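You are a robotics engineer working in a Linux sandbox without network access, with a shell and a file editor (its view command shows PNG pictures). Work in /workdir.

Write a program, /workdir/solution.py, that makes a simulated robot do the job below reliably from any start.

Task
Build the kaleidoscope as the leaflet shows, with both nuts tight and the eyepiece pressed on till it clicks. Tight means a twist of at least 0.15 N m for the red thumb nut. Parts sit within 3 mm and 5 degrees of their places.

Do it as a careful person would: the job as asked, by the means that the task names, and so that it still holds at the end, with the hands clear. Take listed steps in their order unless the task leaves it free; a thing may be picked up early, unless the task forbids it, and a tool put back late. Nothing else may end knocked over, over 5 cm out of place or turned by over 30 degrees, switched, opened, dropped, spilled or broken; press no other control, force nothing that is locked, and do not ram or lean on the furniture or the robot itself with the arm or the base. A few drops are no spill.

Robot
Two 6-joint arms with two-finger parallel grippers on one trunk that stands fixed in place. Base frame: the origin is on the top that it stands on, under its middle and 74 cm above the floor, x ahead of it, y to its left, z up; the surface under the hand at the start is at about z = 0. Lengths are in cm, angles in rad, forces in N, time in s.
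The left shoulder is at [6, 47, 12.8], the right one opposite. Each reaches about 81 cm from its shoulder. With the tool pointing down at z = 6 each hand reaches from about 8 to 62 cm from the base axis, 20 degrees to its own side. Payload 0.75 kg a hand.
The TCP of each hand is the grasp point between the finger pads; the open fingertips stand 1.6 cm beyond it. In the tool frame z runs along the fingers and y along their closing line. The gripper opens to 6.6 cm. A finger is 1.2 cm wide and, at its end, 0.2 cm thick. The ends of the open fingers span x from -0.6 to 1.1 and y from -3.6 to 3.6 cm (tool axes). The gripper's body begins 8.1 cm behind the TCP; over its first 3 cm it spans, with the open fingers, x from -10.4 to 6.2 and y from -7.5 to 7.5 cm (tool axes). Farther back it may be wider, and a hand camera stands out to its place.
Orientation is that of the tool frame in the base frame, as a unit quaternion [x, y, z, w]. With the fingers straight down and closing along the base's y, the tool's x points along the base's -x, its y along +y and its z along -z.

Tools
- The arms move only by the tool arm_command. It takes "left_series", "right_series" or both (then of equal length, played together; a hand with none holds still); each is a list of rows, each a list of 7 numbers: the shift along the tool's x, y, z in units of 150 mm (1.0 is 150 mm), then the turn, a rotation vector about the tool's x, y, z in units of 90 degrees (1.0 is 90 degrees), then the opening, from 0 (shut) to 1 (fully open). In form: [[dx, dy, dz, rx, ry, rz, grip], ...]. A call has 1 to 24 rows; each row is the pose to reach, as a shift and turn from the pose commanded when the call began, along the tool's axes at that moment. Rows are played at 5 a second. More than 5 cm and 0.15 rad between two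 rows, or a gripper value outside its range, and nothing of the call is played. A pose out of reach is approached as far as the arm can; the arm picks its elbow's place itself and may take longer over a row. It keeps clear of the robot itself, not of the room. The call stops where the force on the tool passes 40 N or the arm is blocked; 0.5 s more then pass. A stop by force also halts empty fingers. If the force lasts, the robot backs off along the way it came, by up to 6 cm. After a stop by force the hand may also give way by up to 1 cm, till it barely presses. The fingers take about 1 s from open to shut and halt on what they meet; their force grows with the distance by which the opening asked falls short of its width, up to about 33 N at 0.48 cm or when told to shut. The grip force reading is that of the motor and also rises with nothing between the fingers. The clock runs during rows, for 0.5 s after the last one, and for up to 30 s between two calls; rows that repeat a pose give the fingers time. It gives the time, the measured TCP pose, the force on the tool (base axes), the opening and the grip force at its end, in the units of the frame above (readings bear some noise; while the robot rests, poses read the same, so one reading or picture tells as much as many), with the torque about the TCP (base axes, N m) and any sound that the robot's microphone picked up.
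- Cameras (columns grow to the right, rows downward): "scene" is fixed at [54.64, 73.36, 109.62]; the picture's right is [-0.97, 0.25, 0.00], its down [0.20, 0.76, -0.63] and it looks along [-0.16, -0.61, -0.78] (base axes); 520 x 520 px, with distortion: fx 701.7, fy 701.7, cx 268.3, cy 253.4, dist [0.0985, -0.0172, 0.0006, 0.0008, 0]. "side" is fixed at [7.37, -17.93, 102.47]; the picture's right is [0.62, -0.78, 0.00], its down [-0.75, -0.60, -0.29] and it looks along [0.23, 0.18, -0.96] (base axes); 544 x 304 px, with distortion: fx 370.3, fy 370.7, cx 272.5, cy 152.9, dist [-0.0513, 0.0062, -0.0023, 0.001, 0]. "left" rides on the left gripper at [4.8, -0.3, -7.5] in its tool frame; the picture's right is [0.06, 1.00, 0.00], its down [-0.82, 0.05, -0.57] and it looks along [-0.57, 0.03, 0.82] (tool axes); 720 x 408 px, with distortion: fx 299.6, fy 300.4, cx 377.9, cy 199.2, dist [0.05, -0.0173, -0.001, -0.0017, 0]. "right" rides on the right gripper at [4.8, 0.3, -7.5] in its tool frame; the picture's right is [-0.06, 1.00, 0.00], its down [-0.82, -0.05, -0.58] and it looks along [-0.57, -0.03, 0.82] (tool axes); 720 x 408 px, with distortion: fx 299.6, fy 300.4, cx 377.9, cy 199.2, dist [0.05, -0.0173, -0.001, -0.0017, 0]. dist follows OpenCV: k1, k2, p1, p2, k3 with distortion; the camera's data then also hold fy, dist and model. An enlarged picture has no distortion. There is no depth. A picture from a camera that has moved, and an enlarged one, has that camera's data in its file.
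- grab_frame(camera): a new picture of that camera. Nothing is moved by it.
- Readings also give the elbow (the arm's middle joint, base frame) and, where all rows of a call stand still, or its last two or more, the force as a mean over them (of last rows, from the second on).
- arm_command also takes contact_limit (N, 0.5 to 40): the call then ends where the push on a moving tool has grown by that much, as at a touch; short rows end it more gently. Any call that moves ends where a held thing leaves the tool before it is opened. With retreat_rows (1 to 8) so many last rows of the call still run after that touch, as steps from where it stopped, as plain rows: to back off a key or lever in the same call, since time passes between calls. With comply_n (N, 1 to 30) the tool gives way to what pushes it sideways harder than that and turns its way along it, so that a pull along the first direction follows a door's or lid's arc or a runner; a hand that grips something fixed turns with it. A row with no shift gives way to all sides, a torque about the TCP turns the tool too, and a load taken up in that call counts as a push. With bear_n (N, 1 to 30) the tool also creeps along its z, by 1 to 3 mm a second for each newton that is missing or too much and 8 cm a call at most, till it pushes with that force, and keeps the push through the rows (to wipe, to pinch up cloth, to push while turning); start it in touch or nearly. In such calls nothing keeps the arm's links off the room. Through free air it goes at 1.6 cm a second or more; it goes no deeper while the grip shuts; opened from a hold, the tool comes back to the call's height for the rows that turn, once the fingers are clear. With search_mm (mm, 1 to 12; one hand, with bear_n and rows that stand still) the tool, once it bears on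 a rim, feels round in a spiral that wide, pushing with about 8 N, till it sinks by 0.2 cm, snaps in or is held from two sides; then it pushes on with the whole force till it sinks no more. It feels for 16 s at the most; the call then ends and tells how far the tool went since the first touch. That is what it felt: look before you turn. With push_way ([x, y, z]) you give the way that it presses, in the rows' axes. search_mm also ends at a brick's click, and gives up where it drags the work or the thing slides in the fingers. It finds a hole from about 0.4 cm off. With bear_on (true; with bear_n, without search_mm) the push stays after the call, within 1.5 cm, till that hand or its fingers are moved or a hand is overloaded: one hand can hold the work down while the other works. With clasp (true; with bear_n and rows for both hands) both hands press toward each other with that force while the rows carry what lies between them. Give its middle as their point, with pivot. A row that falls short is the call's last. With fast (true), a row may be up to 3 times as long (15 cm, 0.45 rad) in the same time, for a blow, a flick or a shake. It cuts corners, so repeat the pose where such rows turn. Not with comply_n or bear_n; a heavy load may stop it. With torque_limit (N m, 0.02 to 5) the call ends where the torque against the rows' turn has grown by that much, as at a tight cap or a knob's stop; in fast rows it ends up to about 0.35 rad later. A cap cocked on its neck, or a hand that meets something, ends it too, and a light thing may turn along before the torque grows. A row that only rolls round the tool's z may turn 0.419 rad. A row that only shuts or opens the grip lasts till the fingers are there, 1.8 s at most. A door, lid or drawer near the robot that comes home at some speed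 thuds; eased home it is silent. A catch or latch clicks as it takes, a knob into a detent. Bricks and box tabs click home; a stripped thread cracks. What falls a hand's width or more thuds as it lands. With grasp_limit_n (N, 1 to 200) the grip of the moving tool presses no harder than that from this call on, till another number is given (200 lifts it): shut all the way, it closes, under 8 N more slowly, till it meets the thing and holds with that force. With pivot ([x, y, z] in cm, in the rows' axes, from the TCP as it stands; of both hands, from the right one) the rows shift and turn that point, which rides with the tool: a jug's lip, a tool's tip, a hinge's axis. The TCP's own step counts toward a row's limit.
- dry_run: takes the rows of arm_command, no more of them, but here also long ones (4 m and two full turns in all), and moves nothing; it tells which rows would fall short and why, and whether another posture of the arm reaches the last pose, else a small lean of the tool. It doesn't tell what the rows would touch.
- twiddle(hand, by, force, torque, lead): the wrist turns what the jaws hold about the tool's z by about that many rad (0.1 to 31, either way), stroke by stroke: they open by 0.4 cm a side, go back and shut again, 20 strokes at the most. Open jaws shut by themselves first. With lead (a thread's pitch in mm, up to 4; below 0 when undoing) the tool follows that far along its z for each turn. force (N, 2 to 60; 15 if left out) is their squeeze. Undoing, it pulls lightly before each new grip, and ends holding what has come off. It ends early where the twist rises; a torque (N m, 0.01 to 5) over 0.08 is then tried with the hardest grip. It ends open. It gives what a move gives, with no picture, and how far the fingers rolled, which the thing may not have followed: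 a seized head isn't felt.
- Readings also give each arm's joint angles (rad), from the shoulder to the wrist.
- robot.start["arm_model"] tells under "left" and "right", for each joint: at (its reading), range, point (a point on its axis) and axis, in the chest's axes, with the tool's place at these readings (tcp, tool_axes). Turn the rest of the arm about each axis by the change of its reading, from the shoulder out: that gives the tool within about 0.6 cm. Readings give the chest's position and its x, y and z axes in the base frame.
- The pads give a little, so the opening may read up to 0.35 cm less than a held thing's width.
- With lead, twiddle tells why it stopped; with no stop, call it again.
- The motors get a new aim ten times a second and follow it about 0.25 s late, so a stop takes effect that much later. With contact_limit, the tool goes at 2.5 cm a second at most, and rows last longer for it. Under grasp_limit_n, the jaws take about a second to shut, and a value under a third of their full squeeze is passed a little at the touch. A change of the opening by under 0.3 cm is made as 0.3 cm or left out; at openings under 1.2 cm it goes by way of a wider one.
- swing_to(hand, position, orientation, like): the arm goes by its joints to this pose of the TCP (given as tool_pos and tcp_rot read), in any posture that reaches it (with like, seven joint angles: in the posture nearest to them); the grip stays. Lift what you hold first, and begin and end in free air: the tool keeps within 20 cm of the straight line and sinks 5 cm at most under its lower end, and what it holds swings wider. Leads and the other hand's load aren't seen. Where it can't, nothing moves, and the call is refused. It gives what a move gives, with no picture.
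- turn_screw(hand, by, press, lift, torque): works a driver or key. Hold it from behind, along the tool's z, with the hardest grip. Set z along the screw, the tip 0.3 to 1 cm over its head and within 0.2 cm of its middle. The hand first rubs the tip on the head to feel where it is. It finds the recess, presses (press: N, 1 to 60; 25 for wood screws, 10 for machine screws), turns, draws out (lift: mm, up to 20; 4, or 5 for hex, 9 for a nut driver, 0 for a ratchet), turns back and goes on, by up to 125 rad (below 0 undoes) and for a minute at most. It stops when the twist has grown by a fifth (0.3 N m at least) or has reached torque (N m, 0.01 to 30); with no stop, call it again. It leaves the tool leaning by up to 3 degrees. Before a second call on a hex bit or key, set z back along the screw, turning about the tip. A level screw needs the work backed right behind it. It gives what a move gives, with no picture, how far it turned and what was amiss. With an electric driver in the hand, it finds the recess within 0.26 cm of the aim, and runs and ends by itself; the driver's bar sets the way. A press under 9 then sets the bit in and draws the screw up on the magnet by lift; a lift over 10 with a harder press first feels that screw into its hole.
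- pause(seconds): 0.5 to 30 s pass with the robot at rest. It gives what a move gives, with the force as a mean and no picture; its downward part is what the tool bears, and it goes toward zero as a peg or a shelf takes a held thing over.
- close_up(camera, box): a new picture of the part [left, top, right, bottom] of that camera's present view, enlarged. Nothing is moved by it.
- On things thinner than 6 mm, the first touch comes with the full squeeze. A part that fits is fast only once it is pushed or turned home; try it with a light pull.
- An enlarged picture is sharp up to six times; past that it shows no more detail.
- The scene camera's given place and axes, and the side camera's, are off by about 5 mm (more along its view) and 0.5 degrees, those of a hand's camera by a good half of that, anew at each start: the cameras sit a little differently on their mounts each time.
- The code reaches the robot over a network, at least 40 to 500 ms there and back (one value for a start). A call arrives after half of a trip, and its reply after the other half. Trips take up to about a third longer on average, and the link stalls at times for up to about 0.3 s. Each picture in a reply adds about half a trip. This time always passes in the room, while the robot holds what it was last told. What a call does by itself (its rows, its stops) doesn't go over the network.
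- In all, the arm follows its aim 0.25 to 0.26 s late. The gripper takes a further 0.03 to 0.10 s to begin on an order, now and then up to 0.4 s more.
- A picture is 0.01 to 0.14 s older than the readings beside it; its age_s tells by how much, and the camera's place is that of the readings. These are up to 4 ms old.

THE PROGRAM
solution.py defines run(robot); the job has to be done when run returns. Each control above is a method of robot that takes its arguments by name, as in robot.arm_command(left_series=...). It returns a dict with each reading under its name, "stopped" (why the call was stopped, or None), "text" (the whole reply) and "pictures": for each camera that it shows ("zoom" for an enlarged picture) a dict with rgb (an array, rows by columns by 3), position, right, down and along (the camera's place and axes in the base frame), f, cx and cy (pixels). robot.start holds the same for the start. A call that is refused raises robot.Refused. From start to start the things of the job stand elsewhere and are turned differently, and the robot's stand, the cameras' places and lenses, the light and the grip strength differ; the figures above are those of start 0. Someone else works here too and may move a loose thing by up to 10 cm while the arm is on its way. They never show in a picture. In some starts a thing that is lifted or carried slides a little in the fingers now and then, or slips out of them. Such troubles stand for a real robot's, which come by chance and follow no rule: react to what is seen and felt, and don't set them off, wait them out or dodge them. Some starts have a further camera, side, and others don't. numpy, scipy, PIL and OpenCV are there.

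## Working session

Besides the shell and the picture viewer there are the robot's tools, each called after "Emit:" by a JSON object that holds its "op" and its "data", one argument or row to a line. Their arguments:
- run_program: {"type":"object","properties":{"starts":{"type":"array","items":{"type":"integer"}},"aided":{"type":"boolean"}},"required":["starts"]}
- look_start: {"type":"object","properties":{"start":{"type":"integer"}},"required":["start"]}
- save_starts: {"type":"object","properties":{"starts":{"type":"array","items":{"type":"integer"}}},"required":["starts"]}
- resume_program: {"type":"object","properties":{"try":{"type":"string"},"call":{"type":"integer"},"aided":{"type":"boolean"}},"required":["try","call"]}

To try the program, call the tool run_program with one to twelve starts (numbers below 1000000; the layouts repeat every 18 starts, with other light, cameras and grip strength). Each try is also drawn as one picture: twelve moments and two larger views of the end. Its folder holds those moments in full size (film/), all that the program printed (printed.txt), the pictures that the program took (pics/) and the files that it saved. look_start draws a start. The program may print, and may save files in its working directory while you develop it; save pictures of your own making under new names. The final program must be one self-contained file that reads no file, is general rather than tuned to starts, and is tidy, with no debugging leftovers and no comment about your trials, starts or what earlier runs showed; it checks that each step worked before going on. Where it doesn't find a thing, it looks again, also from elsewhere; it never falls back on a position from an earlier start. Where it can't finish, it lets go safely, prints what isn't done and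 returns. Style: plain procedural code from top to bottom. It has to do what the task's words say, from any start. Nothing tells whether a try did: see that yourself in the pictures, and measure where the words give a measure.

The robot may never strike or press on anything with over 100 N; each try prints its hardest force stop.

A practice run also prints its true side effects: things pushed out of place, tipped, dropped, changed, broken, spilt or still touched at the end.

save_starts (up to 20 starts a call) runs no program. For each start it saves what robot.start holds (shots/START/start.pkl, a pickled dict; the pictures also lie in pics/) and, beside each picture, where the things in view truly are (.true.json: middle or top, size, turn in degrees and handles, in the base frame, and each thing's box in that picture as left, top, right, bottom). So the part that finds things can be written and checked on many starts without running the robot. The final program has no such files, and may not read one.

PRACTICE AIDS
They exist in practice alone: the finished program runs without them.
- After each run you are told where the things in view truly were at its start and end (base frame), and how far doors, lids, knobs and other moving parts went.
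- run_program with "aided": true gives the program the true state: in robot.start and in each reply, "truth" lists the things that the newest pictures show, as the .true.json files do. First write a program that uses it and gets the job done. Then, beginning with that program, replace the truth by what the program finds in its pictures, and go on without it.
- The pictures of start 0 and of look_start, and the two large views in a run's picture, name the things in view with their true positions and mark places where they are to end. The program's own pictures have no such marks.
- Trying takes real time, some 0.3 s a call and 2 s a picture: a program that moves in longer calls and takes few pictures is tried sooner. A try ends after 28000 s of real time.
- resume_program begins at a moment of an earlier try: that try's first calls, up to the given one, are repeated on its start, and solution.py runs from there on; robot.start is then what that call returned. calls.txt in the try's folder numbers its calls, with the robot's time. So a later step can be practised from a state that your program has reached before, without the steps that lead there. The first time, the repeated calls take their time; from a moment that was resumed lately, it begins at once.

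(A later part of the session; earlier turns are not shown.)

```bash
cd /workdir && sed -n 1030,1530p solution.py
```

```text
    view.image *= FELT_LEVEL / job.greys.get(view.camera, FELT_LEVEL)


def stuff_maps(job, views, sought, stuff):
    """For each view: the likeness to a stuff and the weight of each pixel. Known things that look alike don't count."""
    known = [(job.shapes[n], job.poses[n]) for n in job.poses if n in job.shapes and n not in sought]
    maps = []
    for view in views:
        taken = covered(view, known, (stuff, PAPER, ORANGE))
        weight = view.free * (1 - cv2.dilate(taken, np.ones((5, 5))))
        maps.append(np.dstack([likeness(view.image, stuff) * weight, weight]))
    return maps


def evidence(views, maps, points):
    """The mean likeness of points in space, over the views that show them."""
    sums = sum(sampled(view, values, points) for view, values in zip(views, maps))
    return sums[..., 0] / (sums[..., 1] + 1.5)


def shell_points(shape, stuff, rng):
    """Points in bands inside and outside the solids of this stuff, with weights that make a contrast of the two."""
    solids = [solid for solid in shape.solids if solid.stuff == stuff]
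    corners = np.vstack([solid.corners for solid in solids])
    extent = np.ptp(corners, axis=0)
    band, flat = max(0.1 * extent[0], 0.7), extent[2] < 0.25 * extent[0]
    margin = band * np.array([1, 1, not flat])
    points = rng.uniform(corners.min(0) - margin, corners.max(0) + margin, (6000, 3))
    sides = [solid.planes[np.abs(solid.planes[:, 2]) < (0.99 if flat else 2)] for solid in solids]
    depth = np.min([(points @ planes[:, :3].T + planes[:, 3]).max(1) for planes in sides], axis=0)
    inner, outer = points[(depth < 0) & (depth > -band)][:150], points[(depth > 0) & (depth < band)][:150]
    weights = np.concatenate([np.full(len(inner), 1 / len(inner)), np.full(len(outer), -1 / len(outer))])
    return np.vstack([inner, outer]), weights


def resting_turns(name):
    if name in ("board", "foot", "arm"):
        return [turn_z(heading * DEG) for heading in (range(-45, 46, 5) if name == "board" else range(0, 360, 10))]
    lying = [turn_z(heading * DEG) @ turn_y(np.pi / 2) for heading in range(0, 360, 45 if name in SMALL else 15)]
    return [np.eye(3)] if "wheel" in name else [np.eye(3), turn_y(np.pi)] + lying


def leaning_turns(name):
    return [turn_z(heading * DEG) @ turn_y(tilt * DEG) @ turn_z(quarter * np.pi / 2) for heading in range(0, 360, 15)
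            for tilt in (18, 36, 54, 72) for quarter in range(4 if name == "arm" else 1)]


def rough_poses(job, views, maps, name, shell, cells, pitch, rests):
    """Tries a body on each cell of a grid, in each of the rests (turn, lift over the ground); gives the best poses."""
    shape, (points, weights) = job.shapes[name], shell
    ground = ground_at(job, cells) if name in PARTS else np.full(cells.shape[:2], BOARD_TOP * (name == "foot"))
    reach = int(np.linalg.norm(points, axis=1).max() / pitch) + 2
    layers, found = {}, []
    for R, lift in rests:
        height = lift - (shape.cloud @ R[2]).min() * (name in PARTS)
        score = np.zeros(cells.shape[:2], np.float32)
        for (i, j, k), weight in zip(np.round((points @ R.T + UP * height) / pitch).astype(int), weights):
            if k not in layers:
                layer = evidence(views, maps, cells + (ground + k * pitch)[..., None] * UP)
                layers[k] = np.pad(layer, reach, mode="edge")
            score += weight * layers[k][reach + i:reach + i + score.shape[0], reach + j:reach + j + score.shape[1]]
        peaks = np.argwhere((score == cv2.dilate(score, np.ones((7, 7)))) & (score > 0.03))
        found += [(score[i, j], frame(R, cells[i, j] + UP * (ground[i, j] + height))) for i, j in peaks]
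    return sorted(found, key=lambda item: -item[0])


def middle_of(job, name, T):
    return apply(T, UP * job.shapes[name].cloud[:, 2].max() / 2)


def fit_loose(job, views, name, T):
    """Fits a loose part to still views, each of which may be a little off. Gives pose, match and length seen."""
    views = [SimpleNamespace(**{**vars(view), "holder": k}) for k, view in enumerate(views)]
    about = frame(T[:3, :3].T, middle_of(job, name, np.eye(4)))
    ties = [tie(name, "base", T, [12, 12, 20], [0.6, 0.6, 0.3], about)]
    ties += [tie(view.holder, "base", np.eye(4), 0.01, 0.08) for view in views]
    poses = {**job.poses, name: T, **{view.holder: np.eye(4) for view in views}}
    fit = adjust(poses, job.shapes, [(view, name) for view in views], ties, 0.35)
    return (fit.poses[name], *match(fit, name))


def best_views(views, point, count):
    """The views that show a point largest."""
    scales = [view.f / size(point - view.mount[:3, 3]) * sampled(view, view.free, point[None, None])[0, 0]
              for view in views]
    return [views[k] for k in np.argsort(scales)[::-1][:count] if scales[k] > 0]


def find_fixture(job, views, name):
    """Finds the foot with all that is seated on it, or the board with its leaflet. Tells whether it is seen."""
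    if name == "board":
        shape, stuff, slack, riders = slab_shape(), FELT, 2.5, {"leaflet": np.eye(4)}
    else:
        shape, stuff, slack = job.shapes[name], WALNUT, 0.8
        riders = {n: inv(job.poses[name]) @ job.poses[n] for n in job.seats}
    maps = stuff_maps(job, views, [name, *riders], stuff)
    shell, rests = shell_points(shape, stuff, job.rng), product(resting_turns(name), [0])
    rough = rough_poses(job, views, maps, name, shell, grid(MIDDLE, 70, 1.0), 1.0, rests)
    best, found = CLEAR, None
    for T in [T for _, T in rough[:16]] + [job.poses[n] for n in job.poses if n == name]:
        poses = {**job.poses, name: T, **{n: T @ relative for n, relative in riders.items()}}
        ties = [tie(name, "base", T, [0.1, 0.1, 6], [3, 3, 0.1])]
        ties += [tie(n, name, relative, 0.3, 0.1) for n, relative in riders.items()]
        sightings = [(view, n) for view in best_views(views, T[:3, 3], 5) for n in (name, *riders)]
        fit = adjust(poses, job.shapes, sightings, ties, slack)
        score = np.mean([match(fit, n)[0] for n in (name, *riders) if n in ("board", "leaflet", "foot")])
        if score > best:
            best, found = score, levelled(fit.poses[name], T[2, 3])
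    if found is not None:
        job.poses.update({name: found, **{n: found @ relative for n, relative in riders.items()}})
    return found is not None


def likely_places(job, views, name, cells, lifts, leaning=False):
    """The poses in which a part suits the colours and edges of these views best, one for each place, the best first."""
    stuff = PARTS[name].stuff
    maps, shell = stuff_maps(job, views, [name], stuff), shell_points(job.shapes[name], stuff, job.rng)
    rests = product(resting_turns(name) + leaning_turns(name) * leaning, lifts)
    rough = rough_poses(job, views, maps, name, shell, cells, 0.5, rests)
    places = [(np.inf, job.poses["board"] @ frame(None, [*HOLDERS[0][3], BOARD_TOP]))] if name == "prism" else []
    while rough and len(places) < 8:
        point = middle_of(job, name, rough[0][1])
        near = [size(middle_of(job, name, T) - point) < 2.5 for _, T in rough]
        here, rough = [r for r, n in zip(rough, near) if n], [r for r, n in zip(rough, near) if not n]
        showing = best_views(views, point, 6)
        fit = max((fit_loose(job, showing, name, T) for _, T in here[:3]), key=lambda f: f[1])
        places.append((here[0][0] * (fit[1] - 0.35) * min(len(showing), 5), fit[0]))
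    return [T for merit, T in sorted(places, key=lambda place: -place[0]) if merit > 0]


def wrong_way_round(job, views, name, T):
    """What edges can't tell: the top of spacer and prism is the higher end, and the mirror's back is the brass one."""
    if name != "mirror":
        return name in ("spacer", "prism") and T[2, 2] < 0
    bodies, votes = [(job.shapes[n], job.poses[n]) for n in job.poses if n in job.shapes and n != name], 0
    for view, side in product(views, (1, -1)):
        face, eye = apply(T, ring_points(0.9, 0.95 + 0.95 * side, 12)), view.mount[:3, 3]
        if unit(eye - face[0]) @ T[:3, 2] * side > 0.35:
            shown = sampled(view, view.free, face[None])[0] * ~hidden(face, eye, bodies)
            votes += side * shown @ (likeness(sampled(view, view.image, face[None])[0], BRASS) - 0.45)
    return votes > 0


def best_pose(job, views, name, T):
    """Tries a part in all the turns that it can have about this pose. Gives the best pose and its match."""
    if name in SMALL:
        turns = resting_turns(name) + [turn_z(k * np.pi / 2) @ turn_y(0.45) for k in range(4)]
    elif "wheel" in name:
        turns = [T[:3, :3], np.eye(3)] + [turn_z(k * np.pi / 2) @ turn_y(0.15) for k in range(4)]
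    else:
        flip = turn_z(np.pi) if name == "arm" else turn_y(np.pi)
        spins = [turn_z(k * 30 * DEG) for k in range(4 if name == "prism" else 1)]
        turns = [T[:3, :3] @ R @ spin for R in (np.eye(3), flip) for spin in spins]
    starts = [frame(R, middle_of(job, name, T) - middle_of(job, name, frame(R))) for R in turns]
    for count in (3, 1):
        fits = sorted((fit_loose(job, views, name, start) for start in starts), key=lambda fit: (0.4 - fit[1]) * fit[2])
        starts = [fit[0] for fit in fits[:count]]
    T, share, length = fits[0]
    if wrong_way_round(job, views, name, T):
        T = T @ frame(np.diag([1, -1, -1]), 2 * middle_of(job, name, np.eye(4)))
    return T, share * min(length / 20, 1)


# ---------------------------------------------------------------- keeping clear of things

LIFT, HIGH = 3.5, 13.0
BACK = frame(None, [0, 0, -4.0])


def points_of(job, name):
    return apply(job.poses[name], job.shapes[name].cloud)


def ground_at(job, points, margin=0.0):
    on_board = (np.abs(apply(inv(job.poses["board"]), points)[..., :2]) < np.array([25, 30]) + margin).all(-1)
    return np.where(on_board, BOARD_TOP, 0.0)


def obstacles(job, hand, name=None, pose=None):
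    """Points on all that this hand has to keep clear of, with the part called name at the given pose."""
    poses = {**job.poses, name: pose}
    arm, neighbour = job.arms[hand], job.arms[other(hand)]
    bodies = [(job.shapes[n], poses[n]) for n in poses if n in job.shapes and (n != arm.load or n == name)]
    bodies += arm_bodies(neighbour, neighbour.joints, neighbour.gap) + [TRUNK]
    round_stand = [ring_points(11.5, z, 45, arm.shoulder[:2]) for z in np.arange(0.5, 24, 1.6)]
    return cKDTree(np.vstack([apply(T, shape.cloud) for shape, T in bodies] + round_stand))


def clearances(job, tree, shape, T, enough, floor=0.0):
    """How far, up to enough, each solid of a body is from obstacles, ground, floor and a wall behind the board."""
    rooms, back, wall = [], inv(T), job.poses["board"][0] @ [25, 0, 0, 1]
    for solid in shape.solids:
        corners = apply(T, solid.corners)
        room = min(enough, wall - corners[:, 0].max())
        if corners[:, 2].min() - enough < max(BOARD_TOP, floor):
            room = min(room, (corners[:, 2] - np.maximum(ground_at(job, corners, 0.4), floor)).min())
        near = tree.query_ball_point(apply(T, solid.middle), solid.radius + enough, return_sorted=False)
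        if near:
            room = min(room, (apply(back, tree.data[near]) @ solid.planes[:, :3].T + solid.planes[:, 3]).max(1).min())
        rooms.append(room)
    return np.array(rooms)


def room_at(job, hand, tree, q, enough, floor=0.0):
    arm = job.arms[hand]
    if joint_room(arm, q) < 0.06 or q[4] < 0.12:
        return -np.inf
    T = true_pose(arm, q)
    room = clearances(job, tree, hand_shape(round(max(arm.gap, arm.opening), 1)), T, enough, floor).min()
    return min(room, clearances(job, tree, job.shapes[arm.load], T @ arm.load_pose, enough).min()) if arm.load else room


def raised(arm, T, shift):
    q = readings_for(arm, shifted(T, shift))
    return q + max(0.25 - q[2], 0) * np.array([0, -0.5, 1, 0, -0.5, 0])


def travel(job, hand, goal, margin=1.6):
    """Goes to a pose by a free way: low with a load, else over all that may stand unseen. Tells if it got there."""
    arm = job.arms[hand]
    regain_command(job, hand)
    tree, first, last = obstacles(job, hand), arm.joints, readings_for(arm, goal)
    near_first, near_last = (room_at(job, hand, tree, q, margin) - 0.3 for q in (first, last))
    shifts = ((0, 0, 0), (0, 0, 3), (0, 0, 7), (0, 0, 12), (0, 0, 18), (6, 0, 13), (-7, 0, 13))
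    rises = sorted(product(shifts, shifts, (0, 0.25, 0.6)),
                   key=lambda r: np.abs(r[0]).sum() + 0.8 * np.abs(r[1]).sum() + 30 * r[2])
    far_and_empty = not arm.load and size((goal - job.poses[hand])[:2, 3]) > 4
    wishes = [(margin, HIGH)] * far_and_empty + [(margin, 0), (margin / 2.5, 0)]
    for (wanted, floor), (rise, descent, arch) in product(wishes, rises):
        a, b = raised(arm, job.poses[hand], rise), raised(arm, goal, descent)
        if max(any(rise) * np.abs(a - first).max(), any(descent) * np.abs(b - last).max()) > 1.2:
            continue
        top = (a + b) / 2 - [0, arch, 0, 0, 0, 0]
        across = joint_line(a, top) + joint_line(top, b) if arch else joint_line(a, b)
        up = joint_line(first, a) + [a] if any(rise) else []
        down = [b] + joint_line(b, last) if any(descent) else []
        legs = (([a] + across[::-1], wanted, floor), (up, near_first, 0), (down, near_last, 0))
        if all(room_at(job, hand, tree, q, wanted, low) >= min(needed, wanted)
               for leg, needed, low in legs for q in leg):
            return not follow(job, hand, up + across + down)["stopped"] and apart(job.poses[hand], goal) < 3
    return False


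# ---------------------------------------------------------------- choosing grips

def new_grip(pose, width, cost, spares=(1.7, 0.8), least=0.15):
    """The tool's pose in a part's frame, the width gripped, the spare openings and the least room for a finger."""
    return SimpleNamespace(pose=pose, width=width, cost=cost, spares=spares, least=least)


def grips(name):
    """The firm grips of a part, and the awkward ones for a tight place: by its very top or from end to end."""
    spec, firm, awkward = PARTS[name], [], []
    leans = range(-45, 46, 15) if "wheel" in name or name == "arm" else range(-150, 151, 15)
    for side, lean in product((0, 180) if name == "arm" else (0,), leans):
        R = tool_turn(side * DEG, lean * DEG)
        T = frame(R, [spec.hold_x, 0, spec.holds[abs(lean) > 90]] - R @ PAD)
        firm.append(new_grip(T, spec.width, abs(lean) / 60))
        if lean % 90 == 0:
            awkward.append(new_grip(T @ frame(None, -UP * 0.25), spec.width, 4, (0.8, 0.3), 0))
        if lean == 0 and name in SMALL:
            awkward += [new_grip(T @ frame(None, [x, 0, spec.holds[0] - 1.85]), spec.width, 4, (0.3,), -0.08)
                        for x in (-0.45, 0.45)]
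    if name in SMALL and name != "eyepiece":
        for sign in (-1, 1):
            R = np.array([[0, 0, 1], [sign, 0, 0], [0, sign, 0]])
            awkward.append(new_grip(frame(R, UP * 0.9 - R @ PAD), 1.85, 2))
    return firm, awkward


def presses(height):
    """How the lowest edges of the fingertips can stand at this height on a part's axis, in the form of its grips."""
    result = []
    for lean in range(-45, 46, 15):
        R = tool_turn(0, lean * DEG)
        T = frame(R, UP * height - R @ [0.4 + 0.5 * np.sign(lean), 0, TIP])
        result.append(new_grip(T, 2.0, abs(lean) / 20, (0,)))
    return result


def crowding(job, tree, grip, opening, stations):
    """The cost of what is near the hand at these poses; the fingers may come nearer than the rest of it."""
    shape = hand_shape(opening)
    fingers = np.isin(np.arange(len(shape.solids)), (0, 2))
    rooms = np.full(len(fingers), 1.5)
    for T in stations:
        rooms = np.minimum(rooms, clearances(job, tree, shape, T, 1.5))
        if (rooms < np.where(fingers, grip.least, 0.25)).any():
            return np.inf
    of_fingers = 0.25 * np.maximum(1 / (rooms + 0.15 - grip.least) - 1.6, 0)
    return np.where(fingers, of_fingers, 1 / rooms.clip(0.2) - 1 / 1.5).sum()


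def ways_to_hold(job, name, pose, rise, choice):
    """For each hand and grip that can hold a part at this pose: the best spin about the part's axis, opening and cost.

    The more tries with this part have failed, the more chance has a say, so that the next try differs.
    """
    ways = {}
    for hand, arm in job.arms.items():
        tree = obstacles(job, hand, name, pose)
        for k, grip in enumerate(choice):
            options, chance = [], job.rng.uniform(0, 0.4 * job.failures)
            for spin in [0.0] if name == "arm" else np.arange(24) * 15 * DEG:
                T = pose @ frame(turn_z(spin)) @ grip.pose
                cameras = apply(T, [[6.2, 0, -7], [-9.8, 0, -9.8]])
                if T[2, 2] < 0.05 and abs(T[2, 1]) < 0.6 and cameras[:, 2].min() > 0.5:
                    stations = [T, T @ BACK, shifted(T, UP * rise)]
                    postures = [joints_for(arm, S) for S in stations]
                    if np.ptp(postures, axis=0).max() < 1:
                        low_over_table = any(point[2] < 4 and ground_at(job, point) == 0 for point in cameras)
                        cost = max(strain(arm, q) for q in postures) + 2 * abs(T[2, 1]) + 2 * low_over_table
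                        cost += chance + job.rng.uniform(0, 0.4 * job.failures)
                        stations += [shifted(T, UP * rise * share) for share in (0.25, 0.6)]
                        options += [(cost + 0.7 * n, spin, spare, stations) for n, spare in enumerate(grip.spares)]
            best = np.inf
            for cost, spin, spare, stations in sorted(options, key=lambda option: option[0]):
                if cost < best - 0.2:
                    opening = min(round(grip.width + spare, 1), FULL_GAP)
                    cost += crowding(job, tree, grip, opening, stations)
                    if cost < best:
                        best, ways[hand, k] = cost, SimpleNamespace(cost=cost, spin=spin, opening=opening, grip=grip)
    return ways


def way_as_held(job, hand, pose, rise):
    """How a hand can have its load at this pose, as it holds it now; None if it can't or the load has slipped out."""
    arm = job.arms[hand]
    held = new_grip(inv(arm.load_pose), arm.load_width, 0, least=0)
    return ways_to_hold(job, arm.load, pose, rise, [held]).get((hand, 0)) if grips_it(job, hand) else None


def best_move(picks, stops):
    """The cheapest way to take a part in one grip from where it is to one of the stops."""
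    moves = [SimpleNamespace(cost=pick.cost + pick.grip.cost + stop.ways[key].cost + stop.to_go, hand=key[0],
                             place=stop.place, grip=frame(turn_z(pick.spin)) @ pick.grip.pose,
                             spin=stop.ways[key].spin - pick.spin, width=pick.grip.width, opening=pick.opening,
                             release=max(stop.ways[key].opening, pick.grip.width + 0.8))
             for stop in stops for key, pick in picks.items() if key in stop.ways]
    return min(moves, key=lambda move: move.cost, default=None)


def free_spots(job, name, count):
    """Level places for a part, on the board or before it, clear of all else and handy for both arms."""
    cells = grid([30, 0, 0], [20, 30], 2.0).reshape(-1, 3)
    cells = cells[np.abs(apply(inv(job.poses["board"]), cells)[:, 1]) < 26]
    radius = np.linalg.norm(job.shapes[name].cloud[:, :2], axis=1).max()
    radius = max(radius, job.shapes[name].cloud[:, 2].max() / 2) + 1.5
    cells[:, 2] = ground_at(job, cells, radius)
    cells = cells[cells[:, 2] == ground_at(job, cells, -radius)]
    things = np.vstack([points_of(job, n) for n in job.poses if n in job.shapes and n != name] + [TRUNK[0].cloud])
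    room = cKDTree(things[things[:, 2] < 14, :2]).query(cells[:, :2])[0] - radius
    farthest = np.max([np.linalg.norm((cells - arm.shoulder)[:, :2], axis=1) for arm in job.arms.values()], axis=0)
    merit = np.where(room > 0, np.minimum(room, 6) - 0.4 * np.maximum(farthest - 54, 0) + cells[:, 2], -np.inf)
    spots = []
    while len(spots) < count and merit.max() > -np.inf:
        spots.append(cells[merit.argmax()])
        merit[np.linalg.norm(cells - spots[-1], axis=1) < 10] = -np.inf
    return spots


def spare_places(job, name):
    """Groups of poses in which a part can be left for a while: upright, lying and upside down."""
    spots, cloud = free_spots(job, name, 5), job.shapes[name].cloud
    radius, height = np.linalg.norm(cloud[:, :2], axis=1).max(), cloud[:, 2].max()
    upright = [frame(turn_z(k * np.pi / 2), spot) for spot in spots for k in range(4 if name == "arm" else 1)]
    lying = [[frame(turn_z(k * np.pi / 4) @ turn_y(np.pi / 2), spot + UP * radius) @ frame(None, -UP * height / 2)
              for k in range(8)] for spot in spots[:3]]
    upside_down = [frame(turn_y(np.pi), spot + UP * height) for spot in spots]
    return [upright] if "wheel" in name or name == "arm" else [upright, *lying, upside_down]


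def seat_of(job, name):
    return job.poses[PARTS[name].host] @ PARTS[name].seat


def lift_for(job, name):
    """How far a part has to go straight up to come free."""
    x, y, height = (inv(seat_of(job, name)) @ job.poses[name])[:3, 3]
    return max(LIFT, PARTS[name].entry + 1.7 - height) if np.hypot(x, y) < 1 else LIFT


def plan_move(job, name, tight=False):
    """A part's next move: to its seat if one grip does that, else to a place from where it can be taken further."""
    spec, (firm, awkward) = PARTS[name], grips(name)
    choice = firm + awkward * tight
    picks = ways_to_hold(job, name, job.poses[name], lift_for(job, name), choice)
    puts = ways_to_hold(job, name, shifted(seat_of(job, name), UP * spec.short), spec.entry + 1.5, firm)
    stops = [SimpleNamespace(place=None, ways=puts, to_go=0.0)]
    move = best_move(picks, stops)
    if picks and puts and (not move or move.cost > 6):
        for places in spare_places(job, name):
            for place in places:
                ways = ways_to_hold(job, name, place, LIFT, choice)
                onward = best_move(ways, stops)
                if onward:
                    stops.append(SimpleNamespace(place=place, ways=ways, to_go=onward.cost + 1))
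            move = best_move(picks, stops)
            if move and move.cost < 10:
                break
    return move if move or tight else plan_move(job, name, True)


# ---------------------------------------------------------------- looking round

MIDDLE, TABLE = np.array([30.0, -5.0, 0.0]), (38, 60)


def clear_the_view(job, attempt):
    """Takes the hands up and aside, differently at each attempt, and measures where their cameras sit."""
    for hand, arm in job.arms.items():
        regain_command(job, hand)
        side, arm.opening = np.sign(arm.shoulder[1]), FULL_GAP
        position = [27 - 4 * attempt, (40 - 8 * attempt) * side, 27 + 3 * attempt]
        goal = frame(tool_turn(-side * (1 - 0.15 * attempt)), position)
        follow(job, hand, joint_line(arm.joints, readings_for(arm, goal)))
        fit_mount(job, hand)


def viewpoints(job, hand, targets, margin):
    """Free postures from which the hand's camera looks at one of the targets."""
    arm, tree, rng, found = job.arms[hand], obstacles(job, hand), job.rng, []
    for _ in range(2500):
        T = looking_pose(job, hand, rng.choice(targets), rng.uniform(-np.pi, np.pi), rng.uniform(20, 80) * DEG,
                         rng.uniform(24, 34), rng.normal(0, 0.25))
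        q = joints_for(arm, T)
        handy = T[2, 3] > 18 and abs(T[1, 3]) < 55 and abs(q[5]) < 2.6 and strain(arm, q) < 1.6
        if handy and room_at(job, hand, tree, q, margin, HIGH) >= margin:
            found.append(q)
            if len(found) == 70:
                break
    return found


def calibrate_arms(job):
    """Each hand looks at the foot from the postures that tell most about its errors. Tells whether the looks agree."""
    records, expected = [], job.poses["foot"]
    for hand, arm in job.arms.items():
        choice = viewpoints(job, hand, [apply(job.poses["foot"], UP * 4)], 5)
        for _ in range(min(11, len(choice))):
            normal, misfits = calibrate(job, records, expected)
            while max(misfits, default=0) > 4.5:
                records.pop(misfits.argmax())
                normal, misfits = calibrate(job, records, expected)
            count = sum(record[0] == hand for record in records)
            if count >= 5:
                break
            spread = np.linalg.inv(normal)
            gains = [np.linalg.slogdet(POSE_NOISE + slopes @ spread @ slopes.T)[1] - 0.5 * np.abs(q - arm.joints).max()
                     for q in choice for slopes in [calibration_slopes(job, hand, q)]]
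            if travel(job, hand, true_pose(arm, choice.pop(int(np.argmax(gains)))), 4):
                records += filter(None, [foot_record(job, hand, 4.0 if count < 2 else 1.5)])
        stand_by(job, [hand])
    misfits = calibrate(job, records, expected)[1]
    return all(sum(record[0] == hand for record in records) >= 4 for hand in HANDS) and misfits.max() < 6


def still_view(job, camera, points=None, margin=0.0):
    """A picture, whole or of these points, placed in the base frame so that it stays of use when the hand moves on."""
    view = full_view(job, camera) if points is None else close_view(job, camera, points, margin)
    view.holder, view.mount = "base", job.poses[camera] @ view.mount
    view.free = 1 - cv2.dilate(covered(view, view.blockers), np.ones((9, 9))).astype(np.float32)
    balance(job, view, points is None)
    return view


def sighting_gain(job, hand, q, cells):
    """What a picture from this posture would tell about the place of a thing in each cell."""
    arm, neighbour = job.arms[hand], job.arms[other(hand)]
    camera = true_pose(arm, q) @ job.mounts[hand]
    x, y, z = apply(inv(camera), cells).T
    bodies = arm_bodies(arm, q, FULL_GAP)[:1] + arm_bodies(neighbour, neighbour.joints, neighbour.gap)[:2]
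    bodies += [(job.shapes[name], job.poses[name]) for name in job.poses if name in job.shapes]
    seen = (np.abs(x) < z) & (np.abs(y) < 0.58 * z) & ~hidden(cells, camera[:3, 3], bodies)
    rays = unit(cells - camera[:3, 3])
    return (np.eye(3) - rays[:, :, None] * rays[:, None]) * (seen * (30 / np.maximum(z, 20)) ** 2)[:, None, None]


def look_round(job, cells, count, closely=None):
    """Pictures from every camera, and from the count postures of the free hands that show most of the cells.

    They are whole pictures, or enlarged ones of the points given as closely.
    """
    hands, options = [hand for hand in HANDS if not job.arms[hand].load], []
    stand_by(job)
    for hand in hands:
        options += [(hand, q, sighting_gain(job, hand, q, cells)) for q in viewpoints(job, hand, cells, 3)]
    cameras = [camera for camera in job.mounts if closely is None or in_view(job, camera, closely.mean(0))]
    views = [still_view(job, camera, closely) for camera in cameras]
    known, chosen = 0.15 * np.eye(3) + sum(sighting_gain(job, hand, job.arms[hand].joints, cells) for hand in HANDS), []
    for _ in range(min(count, len(options))):
        chosen.append(options.pop(int(np.argmax([np.linalg.slogdet(known + gain)[1].sum() for _, _, gain in options]))))
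        known = known + chosen[-1][2]
    for hand in hands:
        arm, postures = job.arms[hand], [q for h, q, _ in chosen if h == hand]
        while postures:
            postures.sort(key=lambda q: -len(joint_line(arm.joints, q)))
            if travel(job, hand, true_pose(arm, postures.pop()), 2.5):
                views.append(still_view(job, hand, closely))
        stand_by(job, [hand])
    return views
```

```bash
cd /workdir && sed -n 1530,2029p solution.py
```

```text
    return views


def cells_round(job, around, radius):
    """Points over the table, within radius of a point, that a hand can reach."""
    cells = np.array(list(product(np.arange(2, 68, 4.0), np.arange(-66, 56, 4.0), [2.0])))
    reach = np.array([np.linalg.norm((cells - arm.shoulder)[:, :2], axis=1) for arm in job.arms.values()]).min(0)
    cells = cells[(reach > 12) & (reach < 70)]
    distances = np.linalg.norm((cells - around)[:, :2], axis=1)
    return cells[distances < radius + distances.min()]


def find_station(job):
    """Finds the board and the foot, in the first of the cameras that shows both clearly."""
    for attempt in range(3):
        clear_the_view(job, attempt)
        for camera in sorted(job.mounts, key=lambda c: c in HANDS):
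            views = [still_view(job, camera)]
            if find_fixture(job, views, "foot") and find_fixture(job, views, "board"):
                return True
            for name in ("foot", "board", "leaflet"):
                job.poses.pop(name, None)
    return False


def aim_camera(job, view):
    """Corrects a fixed camera's pose, and that of its still view, by the foot, the board and the leaflet."""
    loose = SimpleNamespace(**{**vars(view), "holder": view.camera, "mount": np.eye(4)})
    poses, given = dict(job.poses), job.poses[view.camera]
    poses[view.camera] = shifted(given, -best_shift(loose, "foot", poses, job.shapes, 4)[0])
    sightings = [(loose, name) for name in ("foot", "board", "leaflet")]
    fit = adjust(poses, job.shapes, sightings, [tie(view.camera, "base", given, 0.6, [0.6, 0.6, 1])], 0.5)
    if match(fit, "foot")[0] > SEEN:
        view.mount = job.poses[view.camera] = fit.poses[view.camera]


def survey(job):
    """Finds the board and the foot, measures the arms against them, and gives pictures of the whole table."""
    for _ in range(3):
        if find_station(job) and calibrate_arms(job):
            views = look_round(job, cells_round(job, MIDDLE, 70), 8)
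            if find_fixture(job, [view for view in views if view.camera in HANDS], "board"):
                for view in views:
                    if view.camera not in HANDS:
                        aim_camera(job, view)
                return views
    return None


def find_at(job, name, places):
    """Looks closely at the first of these places, in doubt from more sides, till the part is clearly seen at one."""
    cube = box_corners([-1] * 3, [1] * 3)
    for T in places[:5]:
        for count, needed in ((2, CLEAR + 0.02), (4, CLEAR), (5, CLEAR - 0.05)):
            middle = middle_of(job, name, T)
            radius = np.linalg.norm(apply(T, job.shapes[name].cloud) - middle, axis=1).max() + 0.3
            T, score = best_pose(job, look_round(job, middle + 0.7 * cube, count, middle + radius * cube), name, T)
            if score > needed:
                job.poses[name] = T
                return True
            if score < SEEN + 0.03:
                break
    return False


def search_for(job, name):
    """Looks for a part in its seat, round its last place, all over the table, and on or against other things."""
    last = job.last_seen.get(name, MIDDLE) * [1, 1, 0]
    if PARTS[name].host in ("foot", *job.seats) and size((last - seat_of(job, name)[:3, 3])[:2]) < 2:
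        if find_foot_again(job) and find_at(job, name, [seat_of(job, name)]):
            return True
    near, all_over = (last, (16, 16)), (MIDDLE, TABLE)
    for (middle, half), count, *rests in ((near, 3, (0, 2.6)), (near, 4, (0, 1.2), True), (all_over, 8, (0,)),
                                          (near, 4, (0, 1.4, 2.6, 5, 7, 10.6)), (near, 6, (0, 1.2, 2.6), True),
                                          (all_over, 8, (0, 1.4))):
        views = look_round(job, cells_round(job, middle, max(half)), count)
        if find_at(job, name, likely_places(job, views, name, grid(middle, half, 0.5), *rests)):
            return True
    return False


def find_foot_again(job):
    cells = cells_round(job, job.poses["foot"][:3, 3], 12)
    return any(find_fixture(job, look_round(job, cells, count), "foot") for count in (2, 5))


# ---------------------------------------------------------------- close looks

def carry_mounted(job):
    for name, seat in job.seats.items():
        job.poses[name] = job.poses[PARTS[name].host] @ seat


def true_seat(job, name):
    """A part's seat at the height and turn last seen, but straight and centred, so that errors don't add up."""
    spec, seen = PARTS[name], job.seats[name]
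    hold = frame(None, [spec.hold_x, 0, 0])
    return frame(None, [spec.seat[0, 3], 0, seen[2, 3]]) @ hold @ frame(turn_z(heading_of(seen[:3, 0]))) @ inv(hold)


def tie_for(job, hand, name, doubted):
    """What is known of a body's pose: it is held, seated, the foot, or lies where it was last seen."""
    arm, T = job.arms[hand], job.poses[name]
    if name == arm.load:
        return tie(name, hand, arm.load_pose, [2, 6, 3], [0.3, 0.12, 0.3], inv(arm.load_pose) @ frame(None, PAD))
    if name == "foot":
        return tie(name, "base", levelled(T, BOARD_TOP), [0.25, 0.25, 2], [0.5, 0.5, 0.12])
    if name in job.seats:
        spec = PARTS[name]
        leeway = (min(2.5, 5 / spec.holds[0]), [0.15, 0.15, 0.4]) if doubted else spec.leeway
        return tie(name, spec.host, true_seat(job, name), *leeway, frame(None, [spec.hold_x, 0, spec.holds[0]]))
    return tie(name, "base", T, [2, 2, 8], [0.8, 0.8, 0.12], frame(T[:3, :3].T, middle_of(job, name, np.eye(4))))


def other_poses(job, hand, name, doubted):
    """How else a part may be, against what holds it: slid or swung in the fingers, or higher or lower in its seat."""
    arm, spec = job.arms[hand], PARTS.get(name)
    if name == arm.load:
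        return [frame(turn_y(angle), PAD + [x, 0, z]) @ shifted(arm.load_pose, -PAD)
                for angle, x, z in product((0, -0.25, 0.25), (0, -0.6, 0.6), (0, -0.6, 0.6))]
    if doubted:
        heights = np.arange(0, spec.entry + 0.4, 0.4)
        return [frame(job.seats[name][:3, :3], spec.seat[:3, 3] + UP * height) for height in heights]
    return []


def best_relative(job, views, fit, tied, others):
    """Tries a tied part at other poses; gives the one that the pictures confirm clearly better, if any."""
    def merit(result):
        share, length = match(result, tied.name)
        return (share - 0.4) * length

    best, found = 1.2 * max(merit(fit), 0) + 1, None
    for relative in others:
        poses = {**fit.poses, tied.name: fit.poses[tied.anchor] @ relative}
        ties = [SimpleNamespace(**{**vars(tied), "relative": relative})]
        trial = adjust(poses, job.shapes, [(view, tied.name) for view in views], ties, 0.3)
        if merit(trial) > best:
            best, found = merit(trial), inv(fit.poses[tied.anchor]) @ trial.poses[tied.name]
    return found


def in_view(job, camera, point):
    x, y, z = apply(inv(job.poses[camera] @ job.mounts[camera]), point)
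    return abs(x) < z and abs(y) < 0.6 * z


def step_aside(job, hand, names):
    """Takes a watching hand to where it adds most to what it sees of these bodies now. Tells whether it got there."""
    arm, tree, options = job.arms[hand], obstacles(job, hand), []
    groups = [points_of(job, name)[::9] for name in names]
    known = [0.01 * np.eye(3) + sighting_gain(job, hand, arm.joints, points).mean(0) for points in groups]
    for heading, elevation in product(range(20, 150, 20), (30, 42, 55)):
        T = looking_pose(job, hand, groups[-1].mean(0), -np.sign(arm.shoulder[1]) * heading * DEG, elevation * DEG, 40)
        q = readings_for(arm, T)
        if strain(arm, q) < 2 and room_at(job, hand, tree, q, 4, HIGH - 2) >= 4:
            gains = [sighting_gain(job, hand, q, points).mean(0) for points in groups]
            options.append((np.linalg.slogdet(np.add(known, gains))[1].sum(), T))
    return bool(options) and travel(job, hand, max(options, key=lambda option: option[0])[1], 3)


def sight(job, hand, names, doubted=False):
    """Fits these bodies to new pictures, as seen from this hand. Tells whether all of them are seen.

    At the foot the other hand looks too, from two sides if a part is held there. With doubted, the last of the bodies
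    may well be out of its seat.
    """
    arm, watcher, last, views = job.arms[hand], other(hand), names[-1], []
    while names[0] in job.seats:
        names = [PARTS[names[0]].host] + names
    points = np.vstack([points_of(job, name)[::9] for name in names])
    if "foot" in names and in_view(job, watcher, points.mean(0)):
        views.append(still_view(job, watcher, points, 1.0))
    if "foot" in names and last == arm.load and step_aside(job, watcher, names[-2:]):
        views.append(still_view(job, watcher, points, 1.0))
    for k, view in enumerate(views):
        view.holder = k
    ties = [tie(view.holder, "base", np.eye(4), 0.2, 0.1, view.mount) for view in views]
    views.append(close_view(job, hand, points, 1.0))
    ties += [tie_for(job, hand, name, doubted and name == last) for name in names]
    poses, sightings = {**job.poses, 0: np.eye(4), 1: np.eye(4)}, [(view, name) for view in views for name in names]
    if names[0] != arm.load:
        shift = best_shift(views[0], names[0], poses, job.shapes, 1.5)[0]
        along = (poses[views[0].holder] @ views[0].mount)[:3, 3] - poses[names[0]][:3, 3]
        shift -= along * shift[2] / max(along[2], 0.4 * size(along))
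        for name in [names[0]] + list(job.seats) * (names[0] == "foot"):
            poses[name] = shifted(poses[name], shift)
    fit = adjust(poses, job.shapes, sightings, ties, 0.3)
    if match(fit, last)[0] < SURE:
        relative = best_relative(job, views, fit, ties[-1], other_poses(job, hand, last, doubted))
        if relative is not None:
            ties[-1].relative = relative
            fit = adjust({**fit.poses, last: fit.poses[ties[-1].anchor] @ relative}, job.shapes, sightings, ties, 0.3)
    if any(match(fit, name)[0] < (CLEAR + 0.04 if name == "foot" else SEEN) for name in names):
        return False
    for name in names:
        job.poses[name] = fit.poses[name]
        if name == arm.load:
            arm.load_pose = inv(job.poses[hand]) @ fit.poses[name]
        elif name in job.seats:
            job.seats[name] = inv(fit.poses[PARTS[name].host]) @ fit.poses[name]
    carry_mounted(job)
    return True


def stand_by(job, hands=HANDS):
    """Takes empty hands aside, to where their cameras watch the foot, and opens them."""
    for hand in (hand for hand in hands if not job.arms[hand].load):
        heading = -80 * DEG if hand == "left" else 80 * DEG
        goal = looking_pose(job, hand, job.poses["foot"][:3, 3] + UP * 7, heading, 33 * DEG, 44)
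        away = size(goal[:3, 3] - job.poses[hand][:3, 3]) > 4
        if away and travel(job, hand, goal) and job.arms[hand].opening < FULL_GAP:
            set_opening(job, hand, FULL_GAP)


def lose(job, name):
    job.last_seen[name] = job.poses.pop(name)[:3, 3]
    job.seats.pop(name, None)


def height_over_seat(job, name):
    return (inv(seat_of(job, name)) @ job.poses[name])[2, 3]


def sits_right(job, name, held=False):
    """Whether a part, as last seen, stands straight in its seat or on its thread; if held, whether it may be let go."""
    spec, off = PARTS[name], inv(seat_of(job, name)) @ job.poses[name]
    hold = np.array([spec.hold_x, 0, spec.holds[0]])
    x, y, height = apply(off, hold) - hold
    turned = size(turn_of(off[:3, :3])) if name == "arm" else lean_of(off)
    return np.hypot(x, y) < 0.25 and -0.3 < height < (spec.short if held else spec.thread) + 0.25 and turned < 4 * DEG


def is_seated(job, hand, name):
    """Looks whether a part sits right. If it doesn't, it is noted as loose or as lost."""
    if not sight(job, hand, [name], doubted=True):
        lose(job, name)
    elif not sits_right(job, name):
        job.seats.pop(name)
    return name in job.seats


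# ---------------------------------------------------------------- handling parts

def let_go(job, hand, opening):
    arm = job.arms[hand]
    arm.load, arm.opening = None, opening
    follow(job, hand, [arm.joints])
    glide(job, hand, job.poses[hand] @ BACK)


def pick_up(job, name, move):
    """Takes a part and lifts it. If it isn't where it was seen, it is noted as moved or lost."""
    hand, arm, lift = move.hand, job.arms[move.hand], lift_for(job, name)
    arm.opening, arm.load_width, planned = move.opening, move.width, job.poses[name] @ move.grip
    if travel(job, hand, planned @ BACK) and sight(job, hand, [name]):
        goal = job.poses[name] @ move.grip
        if apart(planned, goal) > 1.2:
            return False
        if move.opening > move.width + 1 or settle(job, hand, goal @ frame(None, -UP * 0.8)):
            settle(job, hand, goal @ frame(None, UP * 0.25 * (move.opening < move.width + 0.5)), 0.12)
        if apart(job.poses[hand], goal) < 0.9:
            set_opening(job, hand, 0)
        if grips_it(job, hand):
            arm.load, arm.load_pose = name, inv(job.poses[hand]) @ job.poses[name]
            glide(job, hand, shifted(job.poses[hand], UP * lift), 1.0)
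        if grips_it(job, hand):
            return True
        let_go(job, hand, move.opening)
    lose(job, name)
    return False


def put_down(job, hand, name, place, opening):
    """Sets the held part down at a place on the table or the board."""
    arm = job.arms[hand]
    if travel(job, hand, shifted(place @ inv(arm.load_pose), UP * 2.5)) and grips_it(job, hand):
        sight(job, hand, [name])
        glide(job, hand, shifted(place @ inv(arm.load_pose), UP * 0.3))
        glide(job, hand, shifted(place @ inv(arm.load_pose), UP * -0.15), 0.8)
        job.poses[name] = shifted(job.poses[name], UP * (place[2, 3] - job.poses[name][2, 3]))
        let_go(job, hand, opening)


def set_aside(job, hand, name):
    """Frees a hand of a part that didn't get to its place: it is put down somewhere else, unless it has slipped out."""
    arm = job.arms[hand]
    for place in sum(spare_places(job, name), []):
        way = arm.load and way_as_held(job, hand, place, LIFT)
        if way:
            put_down(job, hand, name, place @ frame(turn_z(way.spin)), way.opening)
    if arm.load:
        let_go(job, hand, min(arm.load_width + 0.8, FULL_GAP))
        lose(job, name)


def lower_in(job, hand, name, goal):
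    """Lowers the held part in short steps, feeling for the way in if it catches. Tells whether it is seen to be in."""
    spec, arm = PARTS[name], job.arms[hand]
    heights = spec.entry - np.cumsum([0.6, 0.5] + [1.4] * 8)
    caught = any(glide(job, hand, goal(height), 0.8)["stopped"] or height_over_seat(job, name) > height + 0.42
                 for height in [*heights[heights > spec.short + 0.1], spec.short - 0.2])
    for feeling in (True,) if caught else (False, True):
        if feeling and grips_it(job, hand):
            play(job, hand, [np.zeros(6)], bear_n=8, search_mm=4, push_way=(arm.command[:3, :3].T @ -UP).tolist())
        if not grips_it(job, hand) or height_over_seat(job, name) > spec.short + 0.6:
            break
        if sight(job, hand, [spec.host, name]) and sits_right(job, name, held=True):
            return True
    return False


def insert(job, hand, name):
    """Brings the held part over its seat, lowers it in and lets go of it. Tells whether it got that far."""
    spec, arm = PARTS[name], job.arms[hand]
    hover = spec.entry + 1.7

    def goal(height):
        return seat_of(job, name) @ frame(turn_z(way.spin), UP * height) @ inv(arm.load_pose)

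    for _ in range(5):
        way = way_as_held(job, hand, shifted(seat_of(job, name), UP * spec.short), spec.entry + 1.5)
        if not way or not travel(job, hand, goal(hover)) or not grips_it(job, hand):
            return False
        planned, seen = goal(hover), sight(job, hand, [spec.host, name])
        if not seen and not find_foot_again(job):
            return False
        if not seen or apart(planned, goal(hover)) > 1.4:
            continue
        settle(job, hand, goal(spec.entry + 0.35), point=apply(arm.load_pose, [spec.hold_x, 0, 0]))
        if lower_in(job, hand, name, goal):
            job.seats[name] = spec.seat @ frame(turn_z(way.spin), UP * spec.thread)
            let_go(job, hand, way.opening)
            carry_mounted(job)
            return True
        job.failures += 1
        glide(job, hand, shifted(job.poses[hand], UP * (hover - height_over_seat(job, name))), 0.8)
    return False


def wring(job, hand):
    """Presses on the held nut and turns it in small steps. Tells whether the wrist bears the twist of a tight one."""
    follow(job, hand, [job.arms[hand].joints], push=-UP * 6)
    return any(roll(job, hand, 0.05, x=0.3)[hand + "_ft_torque"][2] > 0.25 for _ in range(16))


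def straighten_arm(job, hand):
    """The wooden arm has play on its peg. Fingers that shut on its free end bring that end over the mirror."""
    turns = [tool_turn(side * DEG, lean * DEG) for side, lean in product((0, 180), (0, -20, 20, -40, 40))]
    choice = [new_grip(frame(R, [-4, 0, 0.75] - R @ PAD), PARTS["arm"].width, 0, (1.4,)) for R in turns]
    ways = [way for key, way in ways_to_hold(job, "arm", seat_of(job, "arm"), 0, choice).items() if key[0] == hand]
    if ways:
        grip, job.arms[hand].opening = min(ways, key=lambda way: way.cost).grip.pose, FULL_GAP
        if travel(job, hand, job.poses["arm"] @ grip @ BACK) and sight(job, hand, ["arm"]):
            glide(job, hand, job.poses["arm"] @ grip)
            if settle(job, hand, seat_of(job, "arm") @ grip, 0.06):
                set_opening(job, hand, 0)
            let_go(job, hand, FULL_GAP)


def screw_down(job, name):
    """Turns a nut down its thread in long strokes, the last ones slowly and with the nut in the middle of the pads.

    Till the nut is snug, the wooden arm under it is kept straight. Where the twist stops a stroke, the hand takes a new
    grip and wrings the nut tight.
    """
    def goal(height, x):
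        nut = apply(seat_of(job, name), UP * (height_over_seat(job, name) + height + 0.35 + TIP))
        q = readings_for(arm, frame(tool_turn(0), nut) @ small_pose(arm.errors[6:12]))
        return true_pose(arm, np.append(q[:5], -2.8)) @ frame(None, [-x, 0, 0])

    hand = min(HANDS, key=lambda h: size(job.poses[name][:3, 3] - job.arms[h].shoulder))
    arm, under, snug, tight, away = job.arms[hand], ["arm"] * (name == "post nut"), False, False, True
    stand_by(job)
    for count in range(18):
        arm.opening, arm.load_width = 3.8, PARTS[name].width
        if away and not travel(job, hand, goal(2.5, 0)):
            return False
        regain_command(job, hand)
        if not sight(job, hand, under + [name], doubted=True):
            break
        away = under and not snug and count < 10 and abs(heading_of(job.seats["arm"][:3, 0])) > 1.3 * DEG
        if away:
            straighten_arm(job, hand)
            continue
        stride, x = (0.1, 0.3) if snug or height_over_seat(job, name) < 0.25 else (0.41, 0.0)
        settle(job, hand, goal(0, x))
        set_opening(job, hand, 0)
        tight = snug and grips_it(job, hand) and wring(job, hand)
        if tight or not grips_it(job, hand):
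            break
        if height_over_seat(job, name) > 0.5:
            follow(job, hand, [arm.joints], push=-UP * 4)
        snug = bool(roll(job, hand, 2.8 - arm.joints[5], stride, x, torque_limit=0.2)["stopped"])
        arm.opening = 3.8
        follow(job, hand, [arm.joints])
        roll(job, hand, -2.8 - arm.joints[5])
    let_go(job, hand, 3.8)
    return is_seated(job, hand, name) and tight and height_over_seat(job, name) < 0.2


def press_on(job, name):
    """Presses on a part with both fingertips, harder and harder, till it clicks."""
    stand_by(job)
    ways = ways_to_hold(job, name, job.poses[name], 0, presses(job.shapes[name].cloud[:, 2].max() + 0.5))
    if ways and not job.clicked:
        (hand, _), way = min(ways.items(), key=lambda item: item[1].cost + item[1].grip.cost)
        arm, stance = job.arms[hand], frame(turn_z(way.spin)) @ way.grip.pose
        arm.opening = way.opening
        if not travel(job, hand, job.poses[name] @ stance @ BACK) or not is_seated(job, hand, name):
            return False
        goal = job.poses[name] @ stance
        settle(job, hand, goal)
        for force in range(6, 45, 5):
            reply = follow(job, hand, [readings_for(arm, shifted(goal, UP * -0.5))], push=-UP * force)
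            if reply["stopped"] or job.clicked:
                break
        glide(job, hand, goal @ BACK)
    return job.clicked


# ---------------------------------------------------------------- the job

def new_job(robot):
    start = robot.start
    job = SimpleNamespace(robot=robot, arms={hand: new_arm(start, hand) for hand in HANDS}, shapes=all_shapes(),
                          poses={"base": np.eye(4)}, mounts={}, seats={}, last_seen={}, greys={}, clicked=False,
                          undone=list(PARTS), failures=0, rng=np.random.default_rng(0))
    for camera, picture in start["pictures"].items():
        job.mounts[camera] = job.arms[camera].read_mount if camera in HANDS else np.eye(4)
        job.poses[camera] = camera_pose(picture)
    take_readings(job, start)
    return job


def free_hands(job):
    for hand, arm in job.arms.items():
        if arm.load:
            set_aside(job, hand, arm.load)


def mount_part(job, name):
    """Takes a part from wherever it is to its seat. Tells whether it is seen there."""
    job.failures, job.clicked = 0, False
    for _ in range(12):
        if name not in job.poses and not search_for(job, name):
            return False
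        if sits_right(job, name) or name == "eyepiece" and job.clicked:
            job.seats[name] = inv(job.poses[PARTS[name].host]) @ job.poses[name]
            return True
        stand_by(job)
        move = plan_move(job, name)
        if move is None:
            lose(job, name)
        elif not pick_up(job, name, move):
            job.failures += 1
        elif move.place is not None:
            put_down(job, move.hand, name, move.place @ frame(turn_z(move.spin)), move.release)
        elif insert(job, move.hand, name) and is_seated(job, move.hand, name):
            return True
        free_hands(job)
    return False


def do_step(job, name):
    """One step of the leaflet: the part is seated, then a nut is tightened and the eyepiece pressed home."""
    for _ in range(4):
        if name not in job.seats and not mount_part(job, name):
            return False
        if screw_down(job, name) if PARTS[name].thread else name != "eyepiece" or press_on(job, name):
            return True
    return False


def build(job):
    views = survey(job)
    if views is None:
        print("The board and the foot were not found.")
        return
    for name in sorted(PARTS, key=FINDING_ORDER.index):
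        if not find_at(job, name, likely_places(job, views, name, grid(MIDDLE, TABLE, 0.5), (0,))):
            search_for(job, name)
    while job.undone and do_step(job, job.undone[0]):
        job.undone.pop(0)


def clear_hands(job):
    free_hands(job)
    if "board" in job.poses:
        stand_by(job)


def run(robot):
    job = new_job(robot)
    for task in (build, clear_hands):
        try:
            task(job)
        except robot.Refused as refusal:
            print("The robot refused a call:", refusal)
    print("Not done: " + ", ".join(job.undone) + "." if job.undone else "The kaleidoscope is built.")
```

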